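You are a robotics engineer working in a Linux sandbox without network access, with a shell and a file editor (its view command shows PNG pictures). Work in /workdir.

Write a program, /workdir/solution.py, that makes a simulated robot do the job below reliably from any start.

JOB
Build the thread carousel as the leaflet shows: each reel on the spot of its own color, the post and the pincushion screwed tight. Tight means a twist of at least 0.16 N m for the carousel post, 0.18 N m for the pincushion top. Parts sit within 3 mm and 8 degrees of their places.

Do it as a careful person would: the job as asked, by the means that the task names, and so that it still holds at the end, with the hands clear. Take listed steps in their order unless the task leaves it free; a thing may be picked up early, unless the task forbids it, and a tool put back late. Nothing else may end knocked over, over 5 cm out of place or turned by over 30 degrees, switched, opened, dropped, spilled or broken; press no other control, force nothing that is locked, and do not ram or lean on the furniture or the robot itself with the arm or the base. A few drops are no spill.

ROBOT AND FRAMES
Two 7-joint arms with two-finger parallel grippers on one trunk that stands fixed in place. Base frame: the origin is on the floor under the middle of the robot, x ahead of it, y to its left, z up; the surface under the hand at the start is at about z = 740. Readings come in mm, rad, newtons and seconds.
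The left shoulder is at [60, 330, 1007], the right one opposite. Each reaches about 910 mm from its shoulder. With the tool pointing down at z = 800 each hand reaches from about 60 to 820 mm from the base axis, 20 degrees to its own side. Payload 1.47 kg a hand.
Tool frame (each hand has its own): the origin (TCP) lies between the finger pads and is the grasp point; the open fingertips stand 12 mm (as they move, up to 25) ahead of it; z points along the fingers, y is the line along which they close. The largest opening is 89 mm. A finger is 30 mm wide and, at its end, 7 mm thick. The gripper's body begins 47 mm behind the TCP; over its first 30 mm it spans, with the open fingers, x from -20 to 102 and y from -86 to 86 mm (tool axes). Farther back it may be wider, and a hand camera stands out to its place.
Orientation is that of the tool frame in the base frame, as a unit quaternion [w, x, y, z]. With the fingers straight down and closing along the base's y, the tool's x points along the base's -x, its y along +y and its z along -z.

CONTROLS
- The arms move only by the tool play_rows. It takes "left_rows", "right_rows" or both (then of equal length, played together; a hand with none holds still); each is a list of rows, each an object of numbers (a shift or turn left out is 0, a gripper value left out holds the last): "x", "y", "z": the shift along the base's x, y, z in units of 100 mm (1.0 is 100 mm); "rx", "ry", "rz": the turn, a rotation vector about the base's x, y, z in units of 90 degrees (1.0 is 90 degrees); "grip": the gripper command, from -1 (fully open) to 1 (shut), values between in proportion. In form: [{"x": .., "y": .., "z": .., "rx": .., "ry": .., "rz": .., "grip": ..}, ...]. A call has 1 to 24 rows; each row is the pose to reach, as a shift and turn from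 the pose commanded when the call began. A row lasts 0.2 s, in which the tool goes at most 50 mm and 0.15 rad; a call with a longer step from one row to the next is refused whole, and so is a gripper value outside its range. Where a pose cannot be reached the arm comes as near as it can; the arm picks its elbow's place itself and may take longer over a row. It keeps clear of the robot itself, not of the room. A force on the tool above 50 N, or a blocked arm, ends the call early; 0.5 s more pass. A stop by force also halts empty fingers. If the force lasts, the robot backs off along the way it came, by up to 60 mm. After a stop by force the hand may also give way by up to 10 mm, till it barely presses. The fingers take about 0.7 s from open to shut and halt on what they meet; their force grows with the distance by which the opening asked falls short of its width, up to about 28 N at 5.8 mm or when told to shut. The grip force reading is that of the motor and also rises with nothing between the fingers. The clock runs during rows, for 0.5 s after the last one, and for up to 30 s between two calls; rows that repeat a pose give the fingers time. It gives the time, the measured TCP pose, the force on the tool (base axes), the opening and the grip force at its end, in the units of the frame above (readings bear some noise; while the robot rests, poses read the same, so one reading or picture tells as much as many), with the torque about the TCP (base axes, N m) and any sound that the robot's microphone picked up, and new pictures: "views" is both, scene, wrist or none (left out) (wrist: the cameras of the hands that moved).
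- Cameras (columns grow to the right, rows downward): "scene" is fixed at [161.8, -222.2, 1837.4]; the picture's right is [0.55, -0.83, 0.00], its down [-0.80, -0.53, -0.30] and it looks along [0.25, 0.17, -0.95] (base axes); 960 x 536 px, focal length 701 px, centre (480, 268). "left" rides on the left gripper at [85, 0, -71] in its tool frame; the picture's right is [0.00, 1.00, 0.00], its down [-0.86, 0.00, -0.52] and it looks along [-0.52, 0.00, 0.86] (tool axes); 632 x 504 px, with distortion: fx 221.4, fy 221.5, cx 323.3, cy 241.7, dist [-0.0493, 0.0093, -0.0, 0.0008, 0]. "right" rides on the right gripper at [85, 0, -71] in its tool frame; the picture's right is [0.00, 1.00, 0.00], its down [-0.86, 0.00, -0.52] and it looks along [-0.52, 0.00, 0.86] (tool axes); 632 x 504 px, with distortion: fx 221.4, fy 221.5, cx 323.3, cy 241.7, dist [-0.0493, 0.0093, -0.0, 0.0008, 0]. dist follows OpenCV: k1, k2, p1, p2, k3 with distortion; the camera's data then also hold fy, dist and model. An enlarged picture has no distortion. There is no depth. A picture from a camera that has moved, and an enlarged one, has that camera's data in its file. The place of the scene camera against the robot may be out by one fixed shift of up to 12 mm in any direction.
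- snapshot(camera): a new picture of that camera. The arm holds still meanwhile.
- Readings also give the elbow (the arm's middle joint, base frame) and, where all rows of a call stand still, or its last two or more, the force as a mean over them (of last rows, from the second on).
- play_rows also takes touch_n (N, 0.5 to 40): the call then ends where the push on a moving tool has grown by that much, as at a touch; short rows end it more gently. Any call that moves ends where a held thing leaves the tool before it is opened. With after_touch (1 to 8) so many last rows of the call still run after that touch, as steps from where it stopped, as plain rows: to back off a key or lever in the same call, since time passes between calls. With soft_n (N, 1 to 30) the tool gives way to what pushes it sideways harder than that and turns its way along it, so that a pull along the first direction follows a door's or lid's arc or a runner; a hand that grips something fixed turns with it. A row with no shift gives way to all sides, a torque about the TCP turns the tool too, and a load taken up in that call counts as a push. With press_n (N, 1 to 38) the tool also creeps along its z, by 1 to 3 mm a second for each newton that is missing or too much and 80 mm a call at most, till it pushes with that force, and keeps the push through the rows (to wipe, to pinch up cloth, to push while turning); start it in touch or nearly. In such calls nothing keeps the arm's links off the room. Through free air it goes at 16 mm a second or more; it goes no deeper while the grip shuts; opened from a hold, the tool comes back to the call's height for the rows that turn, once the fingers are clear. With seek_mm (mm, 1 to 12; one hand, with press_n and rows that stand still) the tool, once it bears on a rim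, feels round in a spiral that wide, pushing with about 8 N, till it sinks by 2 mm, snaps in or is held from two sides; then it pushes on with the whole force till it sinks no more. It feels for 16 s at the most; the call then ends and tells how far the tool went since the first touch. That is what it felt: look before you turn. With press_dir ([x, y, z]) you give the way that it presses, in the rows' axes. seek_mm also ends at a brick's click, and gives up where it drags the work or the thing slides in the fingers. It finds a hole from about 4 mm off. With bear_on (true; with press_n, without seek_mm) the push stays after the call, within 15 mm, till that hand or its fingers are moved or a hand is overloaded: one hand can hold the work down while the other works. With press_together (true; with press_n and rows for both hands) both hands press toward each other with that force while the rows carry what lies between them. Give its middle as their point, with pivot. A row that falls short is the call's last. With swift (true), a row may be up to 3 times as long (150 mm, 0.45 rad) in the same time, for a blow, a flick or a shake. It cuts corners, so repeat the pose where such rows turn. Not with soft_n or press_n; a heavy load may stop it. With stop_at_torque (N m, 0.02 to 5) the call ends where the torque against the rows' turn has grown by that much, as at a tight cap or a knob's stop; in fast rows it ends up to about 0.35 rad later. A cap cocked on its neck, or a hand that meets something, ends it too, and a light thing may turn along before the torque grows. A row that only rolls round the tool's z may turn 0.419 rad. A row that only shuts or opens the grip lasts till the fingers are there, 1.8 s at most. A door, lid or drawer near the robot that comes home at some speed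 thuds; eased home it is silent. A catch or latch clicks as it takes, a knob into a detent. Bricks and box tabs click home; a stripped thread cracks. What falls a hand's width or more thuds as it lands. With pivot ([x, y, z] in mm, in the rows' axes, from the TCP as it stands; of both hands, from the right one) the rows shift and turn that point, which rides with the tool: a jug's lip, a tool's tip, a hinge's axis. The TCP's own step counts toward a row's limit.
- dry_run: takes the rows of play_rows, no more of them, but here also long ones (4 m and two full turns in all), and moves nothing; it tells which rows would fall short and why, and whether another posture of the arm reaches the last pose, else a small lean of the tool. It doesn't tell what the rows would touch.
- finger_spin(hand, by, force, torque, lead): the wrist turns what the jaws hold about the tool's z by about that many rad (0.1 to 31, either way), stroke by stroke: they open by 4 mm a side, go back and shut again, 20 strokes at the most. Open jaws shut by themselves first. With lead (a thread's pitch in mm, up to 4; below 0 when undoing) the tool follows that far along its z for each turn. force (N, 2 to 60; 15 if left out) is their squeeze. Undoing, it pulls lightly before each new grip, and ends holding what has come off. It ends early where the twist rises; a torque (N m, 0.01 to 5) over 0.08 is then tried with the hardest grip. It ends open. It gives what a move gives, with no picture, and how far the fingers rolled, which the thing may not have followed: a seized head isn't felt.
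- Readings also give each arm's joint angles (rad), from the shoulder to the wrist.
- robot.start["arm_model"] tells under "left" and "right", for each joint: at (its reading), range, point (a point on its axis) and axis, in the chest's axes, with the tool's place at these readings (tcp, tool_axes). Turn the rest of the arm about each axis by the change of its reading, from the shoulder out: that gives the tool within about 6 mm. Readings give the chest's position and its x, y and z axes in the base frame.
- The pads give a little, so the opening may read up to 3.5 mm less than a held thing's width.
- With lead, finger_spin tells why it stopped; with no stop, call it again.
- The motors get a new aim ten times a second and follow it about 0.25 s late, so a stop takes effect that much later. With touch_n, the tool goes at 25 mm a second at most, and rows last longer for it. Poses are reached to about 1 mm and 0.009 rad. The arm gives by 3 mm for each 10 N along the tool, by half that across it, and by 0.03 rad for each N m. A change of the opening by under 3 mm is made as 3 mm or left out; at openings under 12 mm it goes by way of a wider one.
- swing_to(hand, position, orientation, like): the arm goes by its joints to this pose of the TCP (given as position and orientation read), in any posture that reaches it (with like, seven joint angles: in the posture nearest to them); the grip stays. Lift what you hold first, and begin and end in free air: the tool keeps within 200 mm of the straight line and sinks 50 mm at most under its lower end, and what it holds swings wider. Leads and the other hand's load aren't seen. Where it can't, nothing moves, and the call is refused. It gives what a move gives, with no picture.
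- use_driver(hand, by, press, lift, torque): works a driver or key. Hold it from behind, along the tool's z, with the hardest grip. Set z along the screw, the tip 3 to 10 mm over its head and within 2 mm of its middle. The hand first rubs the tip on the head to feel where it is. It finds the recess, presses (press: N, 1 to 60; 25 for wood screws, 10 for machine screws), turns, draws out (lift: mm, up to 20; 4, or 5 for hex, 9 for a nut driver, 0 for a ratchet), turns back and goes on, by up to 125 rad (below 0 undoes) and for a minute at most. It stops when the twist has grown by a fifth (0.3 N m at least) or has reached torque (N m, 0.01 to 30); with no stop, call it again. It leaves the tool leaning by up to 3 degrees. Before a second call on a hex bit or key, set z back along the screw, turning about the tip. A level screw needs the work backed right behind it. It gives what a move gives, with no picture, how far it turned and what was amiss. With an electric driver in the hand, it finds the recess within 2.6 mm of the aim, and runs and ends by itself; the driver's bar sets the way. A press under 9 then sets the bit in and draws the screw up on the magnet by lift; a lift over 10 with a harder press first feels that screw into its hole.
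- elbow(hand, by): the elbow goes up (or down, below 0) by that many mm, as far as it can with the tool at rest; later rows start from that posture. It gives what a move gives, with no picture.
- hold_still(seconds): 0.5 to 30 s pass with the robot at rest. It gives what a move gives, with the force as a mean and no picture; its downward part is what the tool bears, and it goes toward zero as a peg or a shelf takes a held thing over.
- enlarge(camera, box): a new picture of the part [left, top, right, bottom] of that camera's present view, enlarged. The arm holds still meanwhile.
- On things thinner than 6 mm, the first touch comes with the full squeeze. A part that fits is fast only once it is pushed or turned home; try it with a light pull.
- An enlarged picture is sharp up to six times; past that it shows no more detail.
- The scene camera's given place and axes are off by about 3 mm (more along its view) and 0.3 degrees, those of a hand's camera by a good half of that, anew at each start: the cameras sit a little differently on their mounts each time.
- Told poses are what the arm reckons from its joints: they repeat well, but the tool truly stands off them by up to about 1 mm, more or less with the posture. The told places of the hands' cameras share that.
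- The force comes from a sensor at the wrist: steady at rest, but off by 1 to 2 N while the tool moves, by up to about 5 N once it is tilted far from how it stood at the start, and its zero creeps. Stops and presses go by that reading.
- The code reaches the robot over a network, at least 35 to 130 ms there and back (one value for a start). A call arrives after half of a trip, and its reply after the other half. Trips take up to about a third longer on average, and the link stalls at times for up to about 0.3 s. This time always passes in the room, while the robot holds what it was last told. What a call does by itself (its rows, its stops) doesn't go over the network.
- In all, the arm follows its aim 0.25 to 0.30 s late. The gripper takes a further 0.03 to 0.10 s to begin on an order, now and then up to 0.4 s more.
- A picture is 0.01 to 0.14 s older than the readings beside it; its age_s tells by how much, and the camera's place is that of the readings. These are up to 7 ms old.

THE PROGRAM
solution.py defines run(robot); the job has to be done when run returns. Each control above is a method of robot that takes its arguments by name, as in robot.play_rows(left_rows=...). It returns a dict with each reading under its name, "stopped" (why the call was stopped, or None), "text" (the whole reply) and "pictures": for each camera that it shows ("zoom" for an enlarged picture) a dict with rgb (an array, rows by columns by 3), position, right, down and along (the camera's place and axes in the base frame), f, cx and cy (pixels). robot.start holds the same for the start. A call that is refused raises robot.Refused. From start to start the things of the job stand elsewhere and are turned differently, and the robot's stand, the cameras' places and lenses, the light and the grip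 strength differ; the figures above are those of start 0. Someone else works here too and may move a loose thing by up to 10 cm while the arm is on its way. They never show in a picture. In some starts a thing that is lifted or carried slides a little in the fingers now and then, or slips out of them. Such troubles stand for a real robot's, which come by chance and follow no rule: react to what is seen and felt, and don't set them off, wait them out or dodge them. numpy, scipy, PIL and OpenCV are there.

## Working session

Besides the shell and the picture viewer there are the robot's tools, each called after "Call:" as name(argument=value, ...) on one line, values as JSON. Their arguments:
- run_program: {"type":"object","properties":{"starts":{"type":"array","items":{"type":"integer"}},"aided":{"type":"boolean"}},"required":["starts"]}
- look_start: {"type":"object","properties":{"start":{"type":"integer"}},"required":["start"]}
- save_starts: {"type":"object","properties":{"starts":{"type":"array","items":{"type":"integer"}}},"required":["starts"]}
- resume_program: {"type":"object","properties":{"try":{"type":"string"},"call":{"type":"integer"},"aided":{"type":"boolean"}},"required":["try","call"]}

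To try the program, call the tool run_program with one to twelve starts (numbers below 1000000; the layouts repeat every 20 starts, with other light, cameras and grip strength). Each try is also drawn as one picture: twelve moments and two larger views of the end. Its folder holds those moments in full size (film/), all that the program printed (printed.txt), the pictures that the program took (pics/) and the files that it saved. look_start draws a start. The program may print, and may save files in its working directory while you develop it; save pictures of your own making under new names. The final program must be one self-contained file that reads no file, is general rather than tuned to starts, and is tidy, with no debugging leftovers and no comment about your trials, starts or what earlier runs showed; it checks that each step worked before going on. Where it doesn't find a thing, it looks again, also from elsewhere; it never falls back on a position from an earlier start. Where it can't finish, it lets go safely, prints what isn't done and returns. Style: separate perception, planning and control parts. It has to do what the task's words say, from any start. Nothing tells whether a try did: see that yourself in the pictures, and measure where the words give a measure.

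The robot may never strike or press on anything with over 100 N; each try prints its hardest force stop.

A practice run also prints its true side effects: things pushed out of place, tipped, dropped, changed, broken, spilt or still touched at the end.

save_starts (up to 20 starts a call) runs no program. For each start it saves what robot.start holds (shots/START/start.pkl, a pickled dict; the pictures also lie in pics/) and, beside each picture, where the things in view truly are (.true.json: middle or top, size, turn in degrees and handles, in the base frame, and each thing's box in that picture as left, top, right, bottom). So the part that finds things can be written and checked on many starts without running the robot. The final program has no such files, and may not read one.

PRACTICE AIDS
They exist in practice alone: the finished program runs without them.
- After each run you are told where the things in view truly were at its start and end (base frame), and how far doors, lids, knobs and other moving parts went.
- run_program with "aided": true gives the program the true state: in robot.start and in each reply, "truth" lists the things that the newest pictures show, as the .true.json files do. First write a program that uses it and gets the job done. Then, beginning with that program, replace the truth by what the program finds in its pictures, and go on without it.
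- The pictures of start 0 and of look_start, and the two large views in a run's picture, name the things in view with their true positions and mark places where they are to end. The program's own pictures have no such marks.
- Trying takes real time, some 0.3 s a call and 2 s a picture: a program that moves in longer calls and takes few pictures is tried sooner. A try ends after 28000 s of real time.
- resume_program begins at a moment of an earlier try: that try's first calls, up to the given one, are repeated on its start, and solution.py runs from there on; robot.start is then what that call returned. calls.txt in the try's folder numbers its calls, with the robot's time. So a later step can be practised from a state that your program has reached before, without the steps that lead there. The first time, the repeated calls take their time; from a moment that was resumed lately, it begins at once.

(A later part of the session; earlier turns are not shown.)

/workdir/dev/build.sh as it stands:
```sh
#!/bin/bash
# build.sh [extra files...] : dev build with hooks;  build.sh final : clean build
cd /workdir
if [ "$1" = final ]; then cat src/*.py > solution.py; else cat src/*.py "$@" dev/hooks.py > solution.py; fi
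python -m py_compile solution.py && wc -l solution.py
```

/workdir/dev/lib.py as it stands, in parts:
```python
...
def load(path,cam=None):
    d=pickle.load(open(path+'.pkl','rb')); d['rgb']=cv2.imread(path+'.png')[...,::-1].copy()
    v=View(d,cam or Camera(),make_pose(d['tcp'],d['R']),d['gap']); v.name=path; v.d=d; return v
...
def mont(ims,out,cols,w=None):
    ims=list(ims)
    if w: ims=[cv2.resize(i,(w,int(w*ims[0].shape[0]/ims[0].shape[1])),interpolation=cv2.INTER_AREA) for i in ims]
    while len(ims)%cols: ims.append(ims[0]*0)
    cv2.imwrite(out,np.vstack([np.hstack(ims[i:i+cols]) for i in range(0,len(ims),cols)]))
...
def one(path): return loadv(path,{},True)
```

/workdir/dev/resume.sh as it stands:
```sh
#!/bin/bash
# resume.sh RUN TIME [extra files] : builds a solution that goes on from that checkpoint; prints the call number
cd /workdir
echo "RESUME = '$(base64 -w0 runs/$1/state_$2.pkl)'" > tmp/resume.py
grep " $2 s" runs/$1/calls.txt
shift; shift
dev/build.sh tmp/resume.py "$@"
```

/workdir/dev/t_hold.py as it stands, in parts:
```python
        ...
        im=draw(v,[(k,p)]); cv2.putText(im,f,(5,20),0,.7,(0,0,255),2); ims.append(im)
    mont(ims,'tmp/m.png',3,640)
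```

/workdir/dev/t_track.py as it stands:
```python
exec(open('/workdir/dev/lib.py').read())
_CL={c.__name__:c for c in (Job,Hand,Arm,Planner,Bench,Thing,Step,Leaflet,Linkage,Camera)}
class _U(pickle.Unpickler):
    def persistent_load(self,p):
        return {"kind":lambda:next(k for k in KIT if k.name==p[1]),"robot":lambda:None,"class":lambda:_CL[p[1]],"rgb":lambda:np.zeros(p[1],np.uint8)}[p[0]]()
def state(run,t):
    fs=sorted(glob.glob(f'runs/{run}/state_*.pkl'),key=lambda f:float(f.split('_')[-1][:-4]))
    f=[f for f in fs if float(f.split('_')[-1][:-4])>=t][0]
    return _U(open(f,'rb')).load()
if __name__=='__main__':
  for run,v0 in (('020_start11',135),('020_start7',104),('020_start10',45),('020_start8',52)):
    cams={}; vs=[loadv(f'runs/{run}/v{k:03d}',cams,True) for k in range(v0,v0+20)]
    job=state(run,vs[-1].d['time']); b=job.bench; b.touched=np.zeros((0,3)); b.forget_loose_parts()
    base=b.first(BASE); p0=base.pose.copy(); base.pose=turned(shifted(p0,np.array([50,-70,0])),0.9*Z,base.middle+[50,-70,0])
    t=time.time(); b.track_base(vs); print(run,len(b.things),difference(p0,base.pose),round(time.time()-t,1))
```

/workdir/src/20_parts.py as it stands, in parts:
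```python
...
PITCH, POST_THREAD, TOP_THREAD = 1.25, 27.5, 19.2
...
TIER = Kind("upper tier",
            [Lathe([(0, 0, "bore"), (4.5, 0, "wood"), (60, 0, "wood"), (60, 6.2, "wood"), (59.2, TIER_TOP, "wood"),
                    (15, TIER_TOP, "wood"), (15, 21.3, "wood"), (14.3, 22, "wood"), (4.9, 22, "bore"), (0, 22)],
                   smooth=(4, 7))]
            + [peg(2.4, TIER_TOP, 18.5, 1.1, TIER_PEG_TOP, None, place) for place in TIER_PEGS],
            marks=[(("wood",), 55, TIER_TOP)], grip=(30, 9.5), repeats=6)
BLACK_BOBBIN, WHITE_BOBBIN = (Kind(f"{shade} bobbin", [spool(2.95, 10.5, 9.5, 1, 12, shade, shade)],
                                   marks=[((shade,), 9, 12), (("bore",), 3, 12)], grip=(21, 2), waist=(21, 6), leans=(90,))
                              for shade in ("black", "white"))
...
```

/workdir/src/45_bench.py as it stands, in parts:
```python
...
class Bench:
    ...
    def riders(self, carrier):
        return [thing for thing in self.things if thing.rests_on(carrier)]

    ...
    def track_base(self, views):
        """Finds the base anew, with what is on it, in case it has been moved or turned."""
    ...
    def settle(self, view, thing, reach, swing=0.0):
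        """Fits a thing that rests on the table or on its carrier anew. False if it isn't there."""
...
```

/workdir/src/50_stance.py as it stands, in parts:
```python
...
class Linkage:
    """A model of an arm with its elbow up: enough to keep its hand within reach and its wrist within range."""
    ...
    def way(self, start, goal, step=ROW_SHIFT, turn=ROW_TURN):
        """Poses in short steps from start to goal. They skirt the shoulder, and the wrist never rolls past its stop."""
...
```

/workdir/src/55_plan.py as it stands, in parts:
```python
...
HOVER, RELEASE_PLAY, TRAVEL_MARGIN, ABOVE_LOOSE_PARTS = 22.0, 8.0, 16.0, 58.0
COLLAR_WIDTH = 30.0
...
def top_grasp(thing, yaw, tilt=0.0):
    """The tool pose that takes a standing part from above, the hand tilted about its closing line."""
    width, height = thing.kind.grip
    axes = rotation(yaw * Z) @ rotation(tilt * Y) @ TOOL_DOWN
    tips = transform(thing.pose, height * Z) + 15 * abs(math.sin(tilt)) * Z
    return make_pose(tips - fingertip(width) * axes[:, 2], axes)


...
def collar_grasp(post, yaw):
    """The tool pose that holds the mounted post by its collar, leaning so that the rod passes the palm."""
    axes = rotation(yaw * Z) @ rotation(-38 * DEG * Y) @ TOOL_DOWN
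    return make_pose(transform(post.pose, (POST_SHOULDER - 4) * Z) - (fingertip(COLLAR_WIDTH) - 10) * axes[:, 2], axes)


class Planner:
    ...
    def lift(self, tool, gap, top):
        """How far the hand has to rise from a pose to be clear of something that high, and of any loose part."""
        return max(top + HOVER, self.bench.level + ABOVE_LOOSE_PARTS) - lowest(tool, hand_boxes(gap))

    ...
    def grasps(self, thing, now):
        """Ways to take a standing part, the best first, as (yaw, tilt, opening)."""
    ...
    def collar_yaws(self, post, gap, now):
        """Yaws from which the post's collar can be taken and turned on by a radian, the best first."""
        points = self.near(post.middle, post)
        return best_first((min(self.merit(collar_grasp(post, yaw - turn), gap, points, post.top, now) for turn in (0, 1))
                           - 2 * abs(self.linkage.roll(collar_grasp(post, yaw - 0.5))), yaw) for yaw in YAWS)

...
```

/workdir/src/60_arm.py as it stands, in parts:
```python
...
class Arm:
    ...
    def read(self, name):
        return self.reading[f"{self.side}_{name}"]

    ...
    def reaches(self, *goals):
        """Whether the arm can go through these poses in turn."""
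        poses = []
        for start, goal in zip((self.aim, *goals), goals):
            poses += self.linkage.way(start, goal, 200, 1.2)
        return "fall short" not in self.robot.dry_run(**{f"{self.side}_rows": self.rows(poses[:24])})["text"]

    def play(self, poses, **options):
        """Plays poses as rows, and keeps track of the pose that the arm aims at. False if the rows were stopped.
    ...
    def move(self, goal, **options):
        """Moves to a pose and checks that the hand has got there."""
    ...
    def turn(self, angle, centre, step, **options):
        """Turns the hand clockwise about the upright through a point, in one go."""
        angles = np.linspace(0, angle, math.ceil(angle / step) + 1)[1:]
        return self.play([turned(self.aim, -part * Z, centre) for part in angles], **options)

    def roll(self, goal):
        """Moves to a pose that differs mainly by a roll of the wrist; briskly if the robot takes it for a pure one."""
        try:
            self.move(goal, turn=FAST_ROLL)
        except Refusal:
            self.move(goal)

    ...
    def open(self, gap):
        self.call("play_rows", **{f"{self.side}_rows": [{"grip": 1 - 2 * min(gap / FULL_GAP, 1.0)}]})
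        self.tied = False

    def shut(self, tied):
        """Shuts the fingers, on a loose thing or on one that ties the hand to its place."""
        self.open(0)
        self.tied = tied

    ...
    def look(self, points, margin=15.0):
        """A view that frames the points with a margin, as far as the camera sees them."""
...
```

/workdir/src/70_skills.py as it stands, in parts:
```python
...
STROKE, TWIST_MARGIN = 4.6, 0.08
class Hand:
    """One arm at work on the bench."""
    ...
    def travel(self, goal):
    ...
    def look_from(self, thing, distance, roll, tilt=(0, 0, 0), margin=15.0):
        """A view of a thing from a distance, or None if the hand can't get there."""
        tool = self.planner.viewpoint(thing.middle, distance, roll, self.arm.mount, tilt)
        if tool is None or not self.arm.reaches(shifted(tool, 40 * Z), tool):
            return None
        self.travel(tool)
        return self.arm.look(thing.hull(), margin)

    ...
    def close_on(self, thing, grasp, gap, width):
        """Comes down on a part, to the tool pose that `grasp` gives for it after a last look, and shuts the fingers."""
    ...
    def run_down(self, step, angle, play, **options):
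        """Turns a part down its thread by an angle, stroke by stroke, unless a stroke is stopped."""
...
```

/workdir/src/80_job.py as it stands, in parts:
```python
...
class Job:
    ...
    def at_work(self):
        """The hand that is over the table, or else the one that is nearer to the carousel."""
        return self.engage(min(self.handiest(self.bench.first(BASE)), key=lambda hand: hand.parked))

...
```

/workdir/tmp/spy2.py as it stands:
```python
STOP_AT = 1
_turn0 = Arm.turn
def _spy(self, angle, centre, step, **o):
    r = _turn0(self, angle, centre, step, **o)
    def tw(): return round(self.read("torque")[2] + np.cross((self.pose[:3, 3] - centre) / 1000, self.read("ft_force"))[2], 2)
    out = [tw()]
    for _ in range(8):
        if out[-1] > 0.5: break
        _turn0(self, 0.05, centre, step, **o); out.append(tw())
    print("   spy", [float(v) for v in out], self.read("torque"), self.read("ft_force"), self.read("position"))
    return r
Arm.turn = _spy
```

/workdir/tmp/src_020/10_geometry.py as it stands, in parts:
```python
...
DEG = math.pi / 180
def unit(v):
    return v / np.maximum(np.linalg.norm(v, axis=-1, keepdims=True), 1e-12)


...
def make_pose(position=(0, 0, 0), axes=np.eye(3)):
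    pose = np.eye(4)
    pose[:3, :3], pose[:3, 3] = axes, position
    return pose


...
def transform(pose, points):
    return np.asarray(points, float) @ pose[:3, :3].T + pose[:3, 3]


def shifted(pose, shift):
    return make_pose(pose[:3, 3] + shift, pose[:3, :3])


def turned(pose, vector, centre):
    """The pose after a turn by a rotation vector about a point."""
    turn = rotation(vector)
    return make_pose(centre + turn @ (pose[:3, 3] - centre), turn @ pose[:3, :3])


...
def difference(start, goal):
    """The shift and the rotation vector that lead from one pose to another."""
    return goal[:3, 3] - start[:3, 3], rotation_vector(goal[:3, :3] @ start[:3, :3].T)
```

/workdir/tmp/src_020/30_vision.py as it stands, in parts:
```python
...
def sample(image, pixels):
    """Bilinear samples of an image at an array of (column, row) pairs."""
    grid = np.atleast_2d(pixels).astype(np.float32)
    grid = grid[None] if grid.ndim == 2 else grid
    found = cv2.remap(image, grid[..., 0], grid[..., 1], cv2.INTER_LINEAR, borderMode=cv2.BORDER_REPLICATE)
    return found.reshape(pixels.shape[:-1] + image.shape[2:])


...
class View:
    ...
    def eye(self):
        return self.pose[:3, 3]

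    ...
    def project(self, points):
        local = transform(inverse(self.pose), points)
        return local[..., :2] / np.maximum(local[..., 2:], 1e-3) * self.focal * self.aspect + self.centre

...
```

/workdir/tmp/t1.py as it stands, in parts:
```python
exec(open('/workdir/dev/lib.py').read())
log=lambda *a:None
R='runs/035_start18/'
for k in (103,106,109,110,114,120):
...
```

```bash
cd /workdir && grep "spy\|twists\|  base\|stroke" runs/037_start*/printed.txt | sed 's/  */ /g' | cut -c10-190
```

```text
start14/printed.txt: stroke True [524.9, -49.7, 910.9] 7.6 [0.1, 0.1, 0.0] [0.03, -0.02, -0.03]
start14/printed.txt: stroke True [524.8, -50.0, 910.4] 8.0 [-0.4, 0.6, 0.0] [-0.02, -0.06, -0.02]
start14/printed.txt: stroke True [524.9, -49.8, 909.3] 7.6 [0.0, 0.4, -0.2] [0.0, -0.01, -0.01]
start14/printed.txt: stroke True [524.8, -49.7, 908.4] 8.0 [-0.1, 0.1, -0.2] [0.02, -0.02, 0.02]
start14/printed.txt: stroke True [524.7, -50.2, 907.1] 8.0 [-0.3, 0.2, -0.2] [-0.01, -0.01, -0.03]
start14/printed.txt: stroke True [524.8, -50.2, 906.7] 8.0 [-0.6, -0.2, -0.1] [-0.06, -0.03, 0.04]
start14/printed.txt: stroke True [524.8, -50.3, 906.6] 8.0 [-1.0, -0.3, -0.2] [0.02, -0.04, -0.01]
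start14/printed.txt: spy [0.29, 0.22, 0.19, 0.27, 0.29, 0.32, 0.29, 0.25, 0.18] [0.01, 0.01, 0.2] [-3.1, -1.1, 6.8] [525.0, -57.9, 852.4]
start14/printed.txt: twists 0.55 0.19 idle -0.01 [-3.1, -1.1, 6.8] [525.0, -57.9, 852.4]
start14/printed.txt: spy [0.31, 0.24, 0.15, 0.16, 0.2, 0.29, 0.3, 0.23, 0.21] [0.01, -0.06, 0.22] [-2.0, 0.2, 7.5] [521.2, -55.6, 848.8]
start14/printed.txt: twists 0.2 0.22 idle -0.01 [-2.0, 0.2, 7.5] [521.2, -55.6, 848.8]
start14/printed.txt: spy [0.25, 0.26, 0.2, 0.15, 0.16, 0.27, 0.26, 0.26, 0.23] [-0.02, -0.09, 0.22] [1.0, -0.5, 6.8] [519.1, -52.0, 845.2]
start14/printed.txt: twists 0.2 0.24 idle -0.01 [1.0, -0.5, 6.8] [519.1, -52.0, 845.2]
start14/printed.txt: base (array([0.39, 0.12, 0.09]), array([ 0., -0., 0.])) 0.57
start18/printed.txt: stroke True [475.3, 149.2, 911.5] 8.0 [1.8, -1.3, 0.2] [0.01, 0.0, -0.02]
start18/printed.txt: stroke True [475.2, 149.6, 910.2] 8.0 [0.3, 0.3, 0.2] [0.02, -0.03, -0.02]
start18/printed.txt: stroke True [475.3, 149.9, 909.2] 8.0 [1.7, 2.9, 0.1] [0.12, -0.01, 0.02]
start18/printed.txt: stroke True [475.1, 149.9, 908.2] 8.0 [2.8, 3.5, 0.2] [0.05, -0.09, 0.03]
start18/printed.txt: stroke True [475.1, 150.0, 907.7] 7.6 [2.0, 2.6, 0.0] [0.07, 0.01, 0.03]
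start18/printed.txt: stroke True [475.2, 149.4, 906.5] 8.0 [1.4, 1.7, 0.1] [0.09, -0.05, -0.06]
start18/printed.txt: stroke True [475.2, 149.2, 906.6] 8.0 [2.0, -1.6, 0.0] [0.04, 0.01, -0.05]
start18/printed.txt: spy [0.17, 0.18, 0.31, 0.26, 0.25, 0.15, 0.16, 0.21, 0.24] [-0.03, 0.11, 0.25] [-0.8, 0.6, 6.4] [473.0, 142.3, 850.7]
start18/printed.txt: twists 0.55 0.29 idle -0.04 [-0.8, 0.6, 6.4] [473.0, 142.3, 850.7]
start18/printed.txt: base (array([-0.5 , -0.08, 0.36]), array([0., 0., 0.])) 0.61
```

```bash
cd /workdir && grep "settle post\|^STEP 1[678]\|^STEP 9" runs/035_start18/printed.txt | cut -c1-60 | tr '\n' ';'; cat > tmp/t3.py <<'EOF'
exec(open('/workdir/dev/lib.py').read())
import re
log=lambda *a:None
R='runs/035_start18/'
ims=[]
for m in re.finditer(r'settle post (v\d+) \[ *([\d.]+) +([\d.-]+) +([\d.]+)',open(R+'printed.txt').read()):
    if int(m[1][1:])<100: continue
    v=one(R+m[1]); c=np.array([float(m[2]),float(m[3]),923.0])
    t=np.linspace(-6,6,300); P=c+t[None,:,None]*X-t[:,None,None]*Y
    im=sample(v.rgb,v.project(P))[...,::-1].astype(float); im=np.clip((im-im[100:200,100:200].mean())*3+170,0,255).astype(np.uint8).copy()
    cv2.putText(im,m[1],(3,14),0,.5,(255,0,0)); ims.append(im)
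mont(ims,'tmp/m.png',5)
EOF
python tmp/t3.py
```

```text
  settle post v028 [ 531.84 -263.26  759.96] [ 0.58 -1.21  0;  settle post v031 [ 416.58 -237.09  759.95] [0.79 1.26 0.03;  settle post v034 [ 539.33 -284.95  739.98] [-0.67  0.05 -0;  settle post v038 [474.39 150.1  763.87] [-0.2   0.15  0.  ;  settle post v040 [474.44 149.26 764.24] [ 0.18 -0.14 -0.  ;STEP 9 upper tier t=527.5;  settle post v105 [475.3  149.89 763.83] [-0.36  0.19  0.  ;  settle post v108 [475.36 149.83 763.75] [0.19 0.   0.  ] 0;STEP 16 ribbon roll t=739.4;  settle post v157 [475.28 149.43 763.9 ] [ 0.33  0.32 -0.  ;STEP 17 tape measure t=789.1;  settle post v163 [475.01 149.5  763.9 ] [-0.14 -0.07  0.  ;STEP 18 pincushion t=813.5;  settle post v169 [475.25 150.08 763.88] [-0.3  -0.53  0.  ;
```

View /workdir/tmp/m.png

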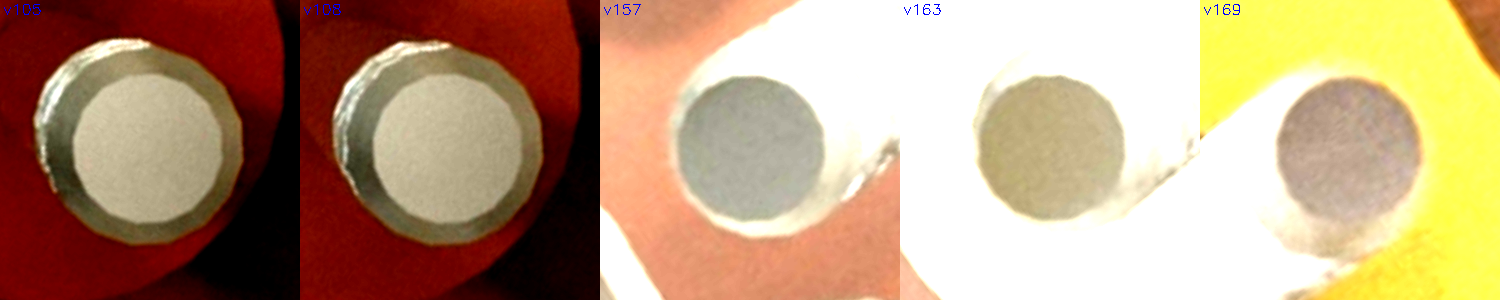

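```bash
cd /workdir && cat > dev/t_facet.py <<'EOF'
exec(open('/workdir/dev/lib.py').read())
import re
def phase(v,c,Ns=(16,18,20,24)):
    a=np.arange(360)*DEG; r=np.arange(2.3,3.7,0.02); c=c.copy()
    for it in range(4):
        P=c+r[None,:,None]*np.stack([np.cos(a),np.sin(a),0*a],-1)[:,None]
        g=sample(cv2.GaussianBlur(v.rgb.astype(np.float32),(0,0),0.8),v.project(P)); s=np.linalg.norm(g[:,4:]-g[:,:-4],axis=2)
        w=s**4; R=(w*r[2:-2]).sum(1)/w.sum(1)
        A=np.column_stack([np.cos(a),np.sin(a),np.ones(360)]); x=np.linalg.lstsq(A,R,rcond=None)[0]; c[:2]+=x[:2]
        if it==1: r=np.arange(x[2]-.3,x[2]+.3,0.01)
    res=np.clip(R-A@x,-.06,.06); H={N:(res*np.exp(1j*N*a)).mean() for N in Ns}
    return H
if __name__=='__main__':
  for R in sys.argv[1:]:
    out=[]
    txt=open(f'runs/{R}/printed.txt').read(); txt=txt[txt.index('STEP 9 '):] if 'STEP 9 ' in txt else ''
    for m in re.finditer(r'settle post (v\d+) \[ *([\d.]+) +([\d.-]+) +([\d.]+)',txt):
        H=phase(one(f'runs/{R}/'+m[1]),np.array([float(m[2]),float(m[3]),923.0])); N=max(H,key=lambda n:abs(H[n]))
        out.append(f"{m[1]} N{N} {np.angle(H[N])/N/DEG:5.1f} ({abs(H[N])*1000:.0f})")
    print(R,' | '.join(out))
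EOF
python dev/t_facet.py 035_start1{2,3,4,5,7,8,9} 020_start{1,2,6,7,9,11}
```

```text
035_start12 v108 N16  -1.5 (10) | v153 N16  -1.8 (5) | v159 N18  -2.9 (4) | v165 N18  -7.2 (2)
035_start13 v104 N16  -2.9 (9) | v149 N16  -1.2 (6) | v152 N16  -0.4 (5) | v158 N20  -1.3 (2) | v164 N16  -3.2 (7)
035_start14 v086 N16   8.5 (2) | v131 N16  -8.5 (7) | v137 N16  -9.8 (4) | v143 N16  -7.1 (4)
035_start15 v144 N24  -2.6 (3) | v189 N16  -3.2 (9) | v195 N16  -1.9 (4) | v201 N16  -2.6 (8)
035_start17 v132 N24   4.9 (3) | v177 N16  -8.9 (9) | v183 N16  -8.6 (4) | v189 N16  -8.7 (8)
035_start18 v105 N16  -8.2 (11) | v108 N16  -8.3 (10) | v157 N16  -8.5 (6) | v163 N20  -5.0 (2) | v169 N16  -8.2 (8)
035_start19 v085 N16   7.4 (10) | v130 N16   8.5 (10) | v136 N16   7.5 (4) | v142 N16   7.1 (9)
020_start1 v105 N16   0.7 (11) | v150 N16   1.5 (8) | v156 N20   3.5 (4) | v162 N16   2.1 (6)
020_start2 v101 N16   9.5 (4)
020_start6 v085 N16  -2.8 (10) | v130 N16  -3.0 (8) | v136 N16  -3.8 (5) | v142 N16  -3.3 (9)
020_start7 v082 N16  10.5 (10) | v148 N16  10.1 (8) | v154 N16   8.6 (4) | v160 N16   9.5 (4)
020_start9 
020_start11 v082 N16   6.0 (11) | v127 N16   5.9 (9) | v133 N16   5.3 (4) | v158 N16   6.0 (8)
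```

```bash
cd /workdir && python - <<'EOF'
src=open('dev/t_facet.py').read()
ph=src[src.index('def phase'):src.index("if __name__")]
open('tmp/spy3.py','w').write(ph+'''
STOP_AT = 1
def _facet(self, post, tag):
    self.bench.settle(self.look_from(post, 200, 0.5), post, 3)
    c = transform(post.pose, 159 * Z)
    H = phase(self.arm.look(np.array([c]), 8), c, (16,))[16]
    print("   spy", tag, round(np.angle(H) / 16 / DEG, 1), round(abs(H) * 1000))
def _post(self, step):
    post, gap = step.part, COLLAR_WIDTH + 16
    self.run_down(step, POST_THREAD + STROKE, RELEASE_PLAY)
    self.arm.open(gap)
    self.arm.move(shifted(self.arm.aim, 70 * Z))
    post.local = step.place
    yaw = next(yaw for yaw in self.planner.collar_yaws(post, gap, self.arm.aim) if self.reaches(collar_grasp(post, yaw), collar_grasp(post, yaw - 1)))
    _facet(self, post, "spun")
    for angle, press in ((0.55, 8), (0.55, 8), (0.9, 4)):
        rise = self.planner.lift(collar_grasp(post, yaw), gap, post.top)
        self.travel(shifted(collar_grasp(post, yaw), rise * Z))
        self.arm.move(collar_grasp(post, yaw))
        idle = self.twist(post.middle)
        self.arm.shut(tied=True)
        idle2 = self.twist(post.middle); force = self.arm.read("grasp_force")
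        self.arm.turn(angle, post.middle, 0.04, press_n=press, press_dir=[0, 0, -1])
        twist = self.twist(post.middle)
        self.arm.open(gap)
        idle3 = self.twist(post.middle)
        self.arm.move(shifted(self.arm.aim, rise * Z))
        _facet(self, post, f"{angle} idle {idle:.2f} {idle2:.2f} twist {twist:.2f} idle {idle3:.2f} grip {force}")
    view = self.look_from(post.carrier, 280, self.linkage.roll(self.arm.aim), margin=45)
    self.bench.track_base([view])
    return 1
Hand.screw_post = _post
''')
EOF
dev/build.sh tmp/spy3.py
```

```text
2039 solution.py
```

Call:
run_program(starts=[18,19])

```text
start 18: the program ran to its end; ended at 324 s after 219 calls; force stops 0; side effects: none; picture: runs/038_start18/film.png
truly, at the start (base frame, mm): quilting thread reel middle [372.0, 425.0, 763.0], turned -47.0 degrees; quilting thread reel middle [312.0, 526.0, 763.0], turned 32.0 degrees; quilting thread reel middle [557.0, 418.0, 763.0], turned -142.0 degrees; quilting thread reel middle [420.0, 502.0, 763.0], turned -61.0 degrees; quilting thread reel middle [587.0, 355.0, 763.0], turned -143.0 degrees; quilting thread reel middle [369.0, 335.0, 763.0], turned 130.0 degrees; quilting thread reel middle [559.0, 493.0, 763.0], turned -9.0 degrees; quilting thread reel middle [692.0, 516.0, 763.0], turned 29.0 degrees; upper tier middle [658.0, -162.0, 751.0], turned -176.0 degrees; brass thimble middle [349.0, -3.0, 751.0], turned 174.0 degrees; wound bobbin middle [289.0, 145.0, 746.0], turned 113.0 degrees; wound bobbin middle [327.0, 60.0, 746.0], turned -8.0 degrees; brass thimble middle [302.0, -268.0, 751.0], turned 72.0 degrees; wound bobbin middle [402.0, -29.0, 746.0], turned 160.0 degrees; wound bobbin middle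 [371.0, -257.0, 746.0], turned 135.0 degrees; ribbon roll middle [491.0, -189.0, 750.0], turned -127.0 degrees
truly, at the end (base frame, mm): quilting thread reel middle [372.0, 425.0, 763.0], turned -47.0 degrees; quilting thread reel middle [312.0, 526.0, 763.0], turned 32.0 degrees; quilting thread reel middle [557.0, 418.0, 763.0], turned -142.0 degrees; quilting thread reel middle [420.0, 502.0, 763.0], turned -61.0 degrees; quilting thread reel middle [587.0, 355.0, 763.0], turned -143.0 degrees; quilting thread reel middle [369.0, 335.0, 763.0], turned 130.0 degrees; quilting thread reel middle [559.0, 493.0, 763.0], turned -9.0 degrees; quilting thread reel middle [692.0, 516.0, 763.0], turned 29.0 degrees; upper tier middle [658.0, -162.0, 751.0], turned -176.0 degrees; brass thimble middle [349.0, -3.0, 751.0], turned 174.0 degrees; wound bobbin middle [289.0, 145.0, 746.0], turned 113.0 degrees; wound bobbin middle [327.0, 60.0, 746.0], turned -8.0 degrees; brass thimble middle [302.0, -268.0, 751.0], turned 72.0 degrees; wound bobbin middle [402.0, -29.0, 746.0], turned 160.0 degrees; wound bobbin middle [371.0, -257.0, 746.0], turned 135.0 degrees; ribbon roll middle [491.0, -189.0, 750.0], turned -127.0 degrees

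start 19: the program ran to its end; ended at 275 s after 183 calls; force stops 0; side effects: none; picture: runs/038_start19/film.png
truly, at the start (base frame, mm): quilting thread reel middle [423.0, 175.0, 763.0], turned 44.0 degrees; quilting thread reel middle [552.0, 145.0, 763.0], turned 71.0 degrees; quilting thread reel middle [549.0, 244.0, 763.0], turned -140.0 degrees; quilting thread reel middle [344.0, 118.0, 763.0], turned -174.0 degrees; quilting thread reel middle [613.0, 255.0, 763.0], turned -180.0 degrees; quilting thread reel middle [509.0, 334.0, 763.0], turned -83.0 degrees; quilting thread reel middle [368.0, 428.0, 763.0], turned 149.0 degrees; quilting thread reel middle [672.0, 215.0, 763.0], turned -45.0 degrees; upper tier middle [557.0, -222.0, 751.0], turned -176.0 degrees; brass thimble middle [390.0, -317.0, 751.0], turned -21.0 degrees; wound bobbin middle [370.0, -87.0, 746.0], turned 135.0 degrees; wound bobbin middle [649.0, -351.0, 746.0], turned -154.0 degrees; brass thimble middle [648.0, -245.0, 751.0], turned 164.0 degrees; wound bobbin middle [416.0, -253.0, 746.0], turned 123.0 degrees; wound bobbin middle [571.0, -466.0, 746.0], turned -141.0 degrees; ribbon roll middle [482.0, -333.0, 750.0], turned 15.0 degrees
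truly, at the end (base frame, mm): quilting thread reel middle [423.0, 175.0, 763.0], turned 44.0 degrees; quilting thread reel middle [552.0, 145.0, 763.0], turned 71.0 degrees; quilting thread reel middle [549.0, 244.0, 763.0], turned -140.0 degrees; quilting thread reel middle [344.0, 118.0, 763.0], turned -174.0 degrees; quilting thread reel middle [613.0, 255.0, 763.0], turned -180.0 degrees; quilting thread reel middle [509.0, 334.0, 763.0], turned -83.0 degrees; quilting thread reel middle [368.0, 428.0, 763.0], turned 149.0 degrees; quilting thread reel middle [672.0, 215.0, 763.0], turned -45.0 degrees; upper tier middle [557.0, -222.0, 751.0], turned -176.0 degrees; brass thimble middle [390.0, -317.0, 751.0], turned -21.0 degrees; wound bobbin middle [370.0, -87.0, 746.0], turned 135.0 degrees; wound bobbin middle [649.0, -351.0, 746.0], turned -154.0 degrees; brass thimble middle [648.0, -245.0, 751.0], turned 164.0 degrees; wound bobbin middle [416.0, -253.0, 746.0], turned 123.0 degrees; wound bobbin middle [571.0, -466.0, 746.0], turned -141.0 degrees; ribbon roll middle [482.0, -333.0, 750.0], turned 15.0 degrees
```

```bash
cd /workdir && grep "spy\|twists\|  base\|Error\|TROUBLE" runs/038_start*/printed.txt | sed 's/  */ /g' | cut -c10-190
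```

```text
start18/printed.txt: spy spun -6.2 9
start18/printed.txt: spy 0.55 idle -0.03 -0.04 twist 0.23 idle 0.05 grip 22.0 2.8 9
start18/printed.txt: spy 0.55 idle -0.02 -0.16 twist 0.21 idle 0.04 grip 21.9 1.5 8
start18/printed.txt: spy 0.9 idle -0.02 -0.07 twist 0.21 idle 0.05 grip 21.2 -0.4 9
start18/printed.txt: base (array([-0.67, -0.4 , 0.09]), array([-0., 0., -0.])) 0.58
start19/printed.txt: spy spun 7.6 7
start19/printed.txt: spy 0.55 idle -0.04 -0.03 twist 0.32 idle -0.01 grip 27.8 9.0 11
start19/printed.txt: spy 0.55 idle -0.02 -0.02 twist 0.36 idle 0.01 grip 28.0 7.4 9
start19/printed.txt: spy 0.9 idle -0.01 -0.04 twist 0.43 idle 0.03 grip 28.0 11.0 9
start19/printed.txt: base (array([-0.12, 0.29, 0.39]), array([0., 0., 0.])) 0.59
```

```bash
cd /workdir
cat > tmp/spy4.py <<'EOF'
def _sq(self, step):
    tier = step.part
    def yaws():
        T = self.arm.robot.snapshot(camera="scene")["truth"]
        return [(t["name"][:6], round(t["yaw"])) for t in T if any(w in t["name"] for w in ("tier", "ribbon", "tape"))], [round(t["yaw"]) for t in T if "reel" in t["name"]][:1]
    bobbin, yaw, tilt, gap = next((b, *g) for b in self.bench.riders(tier) if b.kind in (BLACK_BOBBIN, WHITE_BOBBIN)
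                                  for g in self.planner.grasps(b, self.arm.aim)[:3] if self.reaches(top_grasp(b, *g[:2])))
    print("   spy", bobbin, yaw, tilt, gap, yaws())
    self.close_on(bobbin, lambda: top_grasp(bobbin, yaw, tilt), gap, 21)
    print("   spy", self.arm.read("ft_force"), round(self.twist(tier.middle), 2))
    for k in range(6):
        self.arm.play([turned(self.arm.aim, 0.03 * Z, tier.middle)] * 2)
        print("   spy", self.arm.read("ft_force"), round(self.twist(tier.middle), 2), yaws())
        if np.linalg.norm(self.arm.read("ft_force")) > 6: break
    self.arm.open(gap)
    self.arm.move(shifted(self.arm.aim, -self.arm.aim[:3, 2] * 120))
    print("   spy", yaws())
_build0 = Job.build
def _build(self):
    _build0(self)
    _sq(self.at_work(), next(step for step in self.steps if step.kind is TIER))
Job.build = _build
EOF
dev/resume.sh 035_start18 813.5 tmp/spy4.py; ls runs/035_start12 | grep -v "^v\|^state" | head; head -c 600 runs/035_start12/calls.txt
```

```text
620 813.5 s play_rows
2020 solution.py
calls.txt
film
film.png
pics
printed.txt
solution.py
1 2.5 s swing_to
2 4.7 s swing_to
3 7.0 s play_rows
4 7.0 s enlarge
5 7.0 s enlarge
6 8.5 s play_rows
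7 8.5 s enlarge
8 8.6 s enlarge
9 10.0 s play_rows
10 10.0 s enlarge
11 10.1 s enlarge
12 11.5 s play_rows
13 11.6 s enlarge
14 11.6 s enlarge
15 13.0 s play_rows
16 13.1 s enlarge
17 13.1 s enlarge
18 16.2 s play_rows
19 17.7 s play_rows
20 17.8 s enlarge
21 17.8 s enlarge
22 19.4 s play_rows
23 19.4 s enlarge
24 19.5 s enlarge
25 20.9 s play_rows
26 20.9 s enlarge
27 21.0 s enlarge
28 22.4 s play_rows
29 22.5 s enlarge
30 22.5 s enlarge
31 23.9 s play_rows
32 24.0 s enlarge
33 24.1 s enlarge
```

Call:
resume_program(try="035_start18", call=620, aided=true)

```text
start 18: the program ran to its end; ended at 941 s after 75 calls; force stops 0; side effects: none; picture: runs/039_start18/film.png
truly, at the start (base frame, mm): quilting thread reel middle [372.0, 425.0, 763.0], turned -47.0 degrees; quilting thread reel middle [312.0, 526.0, 763.0], turned 32.0 degrees; quilting thread reel middle [557.0, 418.0, 763.0], turned -142.0 degrees; quilting thread reel middle [420.0, 502.0, 763.0], turned -61.0 degrees; quilting thread reel middle [587.0, 355.0, 763.0], turned -143.0 degrees; quilting thread reel middle [369.0, 335.0, 763.0], turned 130.0 degrees; quilting thread reel middle [559.0, 493.0, 763.0], turned -9.0 degrees; quilting thread reel middle [692.0, 516.0, 763.0], turned 29.0 degrees; upper tier middle [658.0, -162.0, 751.0], turned -176.0 degrees; brass thimble middle [349.0, -3.0, 751.0], turned 174.0 degrees; wound bobbin middle [289.0, 145.0, 746.0], turned 113.0 degrees; wound bobbin middle [327.0, 60.0, 746.0], turned -8.0 degrees; brass thimble middle [302.0, -268.0, 751.0], turned 72.0 degrees; wound bobbin middle [402.0, -29.0, 746.0], turned 160.0 degrees; wound bobbin middle [371.0, -257.0, 746.0], turned 135.0 degrees; ribbon roll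 middle [491.0, -189.0, 750.0], turned -127.0 degrees
truly, at the end (base frame, mm): quilting thread reel middle [401.0, 150.0, 787.0], turned -143.0 degrees; quilting thread reel middle [422.0, 97.0, 787.0], turned 90.0 degrees; quilting thread reel middle [475.0, 76.0, 787.0], turned 146.0 degrees; quilting thread reel middle [527.0, 98.0, 787.0], turned -157.0 degrees; quilting thread reel middle [549.0, 150.0, 787.0], turned -56.0 degrees; quilting thread reel middle [528.0, 202.0, 787.0], turned 142.0 degrees; quilting thread reel middle [475.0, 224.0, 787.0], turned -83.0 degrees; quilting thread reel middle [422.0, 202.0, 787.0], turned -67.0 degrees; upper tier middle [475.0, 150.0, 860.0], turned -158.0 degrees; brass thimble middle [432.0, 156.0, 867.0], turned 155.0 degrees; wound bobbin middle [448.0, 115.0, 862.0], turned 104.0 degrees; wound bobbin middle [492.0, 108.0, 862.0], turned 18.0 degrees; brass thimble middle [519.0, 143.0, 867.0], turned 101.0 degrees; wound bobbin middle [503.0, 185.0, 862.0], turned 116.0 degrees; wound bobbin middle [458.0, 191.0, 862.0], turned 167.0 degrees; ribbon roll middle [474.0, 150.0, 881.0], turned -100.0 degrees
```

```bash
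cd /workdir && grep "spy\|twists\|Error\|TROUBLE\|FINAL\|Stop" runs/039_start*/printed.txt | sed 's/  */ /g' | cut -c1-190; python - <<'EOF'
exec(open('/workdir/dev/t_track.py').read().split("if __name__")[0])
for r in sorted(glob.glob('runs/0[23][05]_start*')):
    try:
        fs=sorted(glob.glob(r+'/state_*.pkl')); j=_U(open(fs[len(fs)//2],'rb')).load()
    except Exception as e: continue
    t=open(r+'/printed.txt').read(); import re
    print(r[5:], np.mean([float(x) for x in re.findall(r'grip (3[01]\.\d)',t)] or [0]).round(2), end=' | ')
EOF
```

```text
 twists 1.85 0.24 [-2.6, 1.0, 1.2]
 twists 0.35 0.55 [-2.0, 0.1, 0.9]
FINAL skew -8.731664747172973
 spy black bobbin 5.026548245743669 -0.24434609527920614 43 ([('upper ', -159), ('ribbon', -100)], [-143])
 spy [0.9, 0.0, 0.5] -0.08
 spy [1.7, 1.3, 0.5] -0.13 ([('upper ', -159), ('ribbon', -100)], [-143])
 spy [5.1, 2.4, 0.6] -0.28 ([('upper ', -159), ('ribbon', -100)], [-143])
 spy [5.6, 4.1, 0.9] -0.33 ([('upper ', -158), ('ribbon', -100)], [-143])
 spy ([('upper ', -158), ('ribbon', -100)], [-143])
020_start1 31.2 | 020_start10 31.8 | 020_start11 31.17 | 020_start2 31.22 | 020_start6 31.48 | 020_start7 31.4 | 020_start8 31.2 | 020_start9 0.0 | 035_start12 30.65 | 035_start13 31.5 | 035_start14 31.18 | 035_start15 31.17 | 035_start16 0.0 | 035_start17 31.15 | 035_start18 30.56 | 035_start19 31.25 | 
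```

```bash
cd /workdir && cat > dev/ik.py <<'EOF'
exec(open('/workdir/dev/lib.py').read())
st=pickle.load(open('/workdir/shots/0/start.pkl','rb'))
def fk(side,q):
    m=st['arm_model'][side]; T=make_pose(st['chest position']); pts=[]; ax=[]
    for p,a,at,qq in zip(m['point'],m['axis'],m['at'],q):
        pts.append(transform(T,p)); ax.append(T[:3,:3]@unit(np.array(a))); T=T@turned(np.eye(4),unit(np.array(a))*(qq-at),np.array(p,float))
    u,_,vt=np.linalg.svd(np.array(m['tool_axes']).T)
    return np.array(pts),np.array(ax),T@make_pose(m['tcp'],u@vt)
RANGE=np.array(st['arm_model']['right']['range'])
def ik(side,q,goal,W=np.ones(7),bias=0.0,rest=None):
    q=np.array(q,float)
    for it in range(12):
        P,A,T=fk(side,q); s,v=difference(T,goal); e=np.r_[s/1000,v]
        if np.abs(e).max()<1e-4: break
        J=np.vstack([np.cross(A,T[:3,3]-P).T/1000,A.T])*W
        q=np.clip(q+W*(J.T@np.linalg.solve(J@J.T+1e-4*np.eye(6),e)),RANGE[:,0],RANGE[:,1])
    return q
def follow(side,q,goal,**k):
    L=Linkage(fk(side,q)[0][0]); out=[]
    for p in L.way(fk(side,q)[2],goal,22,0.07): q=ik(side,q,p,**k); out.append(q)
    return out
def pk(r,k): return pickle.load(open(f'/workdir/runs/{r}/v{k:03d}.pkl','rb'))
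if __name__=='__main__':
    r='035_start16'
    for a,b in ((10,12),(12,14),(14,16),(16,18),(20,21),(21,22),(22,23),(23,24)):
        A,B=pk(r,a),pk(r,b); q=follow(A['side'],A['q'],fk(B['side'],B['q'])[2])[-1]; print(np.array(B['q']),q-B['q'])
    A=pk(r,24); qe=[0.904,-1.047,-0.78,2.459,-0.653,1.576,-1.127]; print(np.array(A['q']),follow('right',A['q'],fk('right',qe)[2])[-1])
EOF
python dev/ik.py
```

```text
[-0.07 -0.18  0.16  2.14  0.02  1.18 -1.49] [-0.01 -0.    0.01 -0.    0.    0.   -0.  ]
[ 0.04 -0.1   0.3   2.06  0.03  1.19 -1.25] [-0.01 -0.    0.01  0.    0.    0.   -0.  ]
[ 0.15  0.07  0.41  1.87 -0.03  1.21 -0.99] [-0.01  0.    0.01  0.   -0.    0.    0.  ]
[ 0.32  0.32  0.48  1.58 -0.15  1.28 -0.75] [-0.  0.  0. -0. -0.  0.  0.]
[ 0.2   0.22  0.67  2.03  0.08  0.73 -1.28] [ 0. -0. -0. -0.  0.  0. -0.]
[ 0.57  0.92  0.43  0.88 -0.1   1.6  -0.58] [-0. -0.  0.  0. -0. -0.  0.]
[ 0.85  0.73  0.07  1.13 -0.18  1.45  0.88] [-0.  0.  0. -0. -0.  0.  0.]
[ 1.    0.11 -0.08  2.12 -0.35  0.75  2.1 ] [ 0.01  0.   -0.01  0.    0.   -0.   -0.  ]
[ 1.    0.11 -0.08  2.12 -0.35  0.75  2.1 ] [ 0.93 -1.07 -0.79  2.46 -0.67  1.59 -1.11]
```

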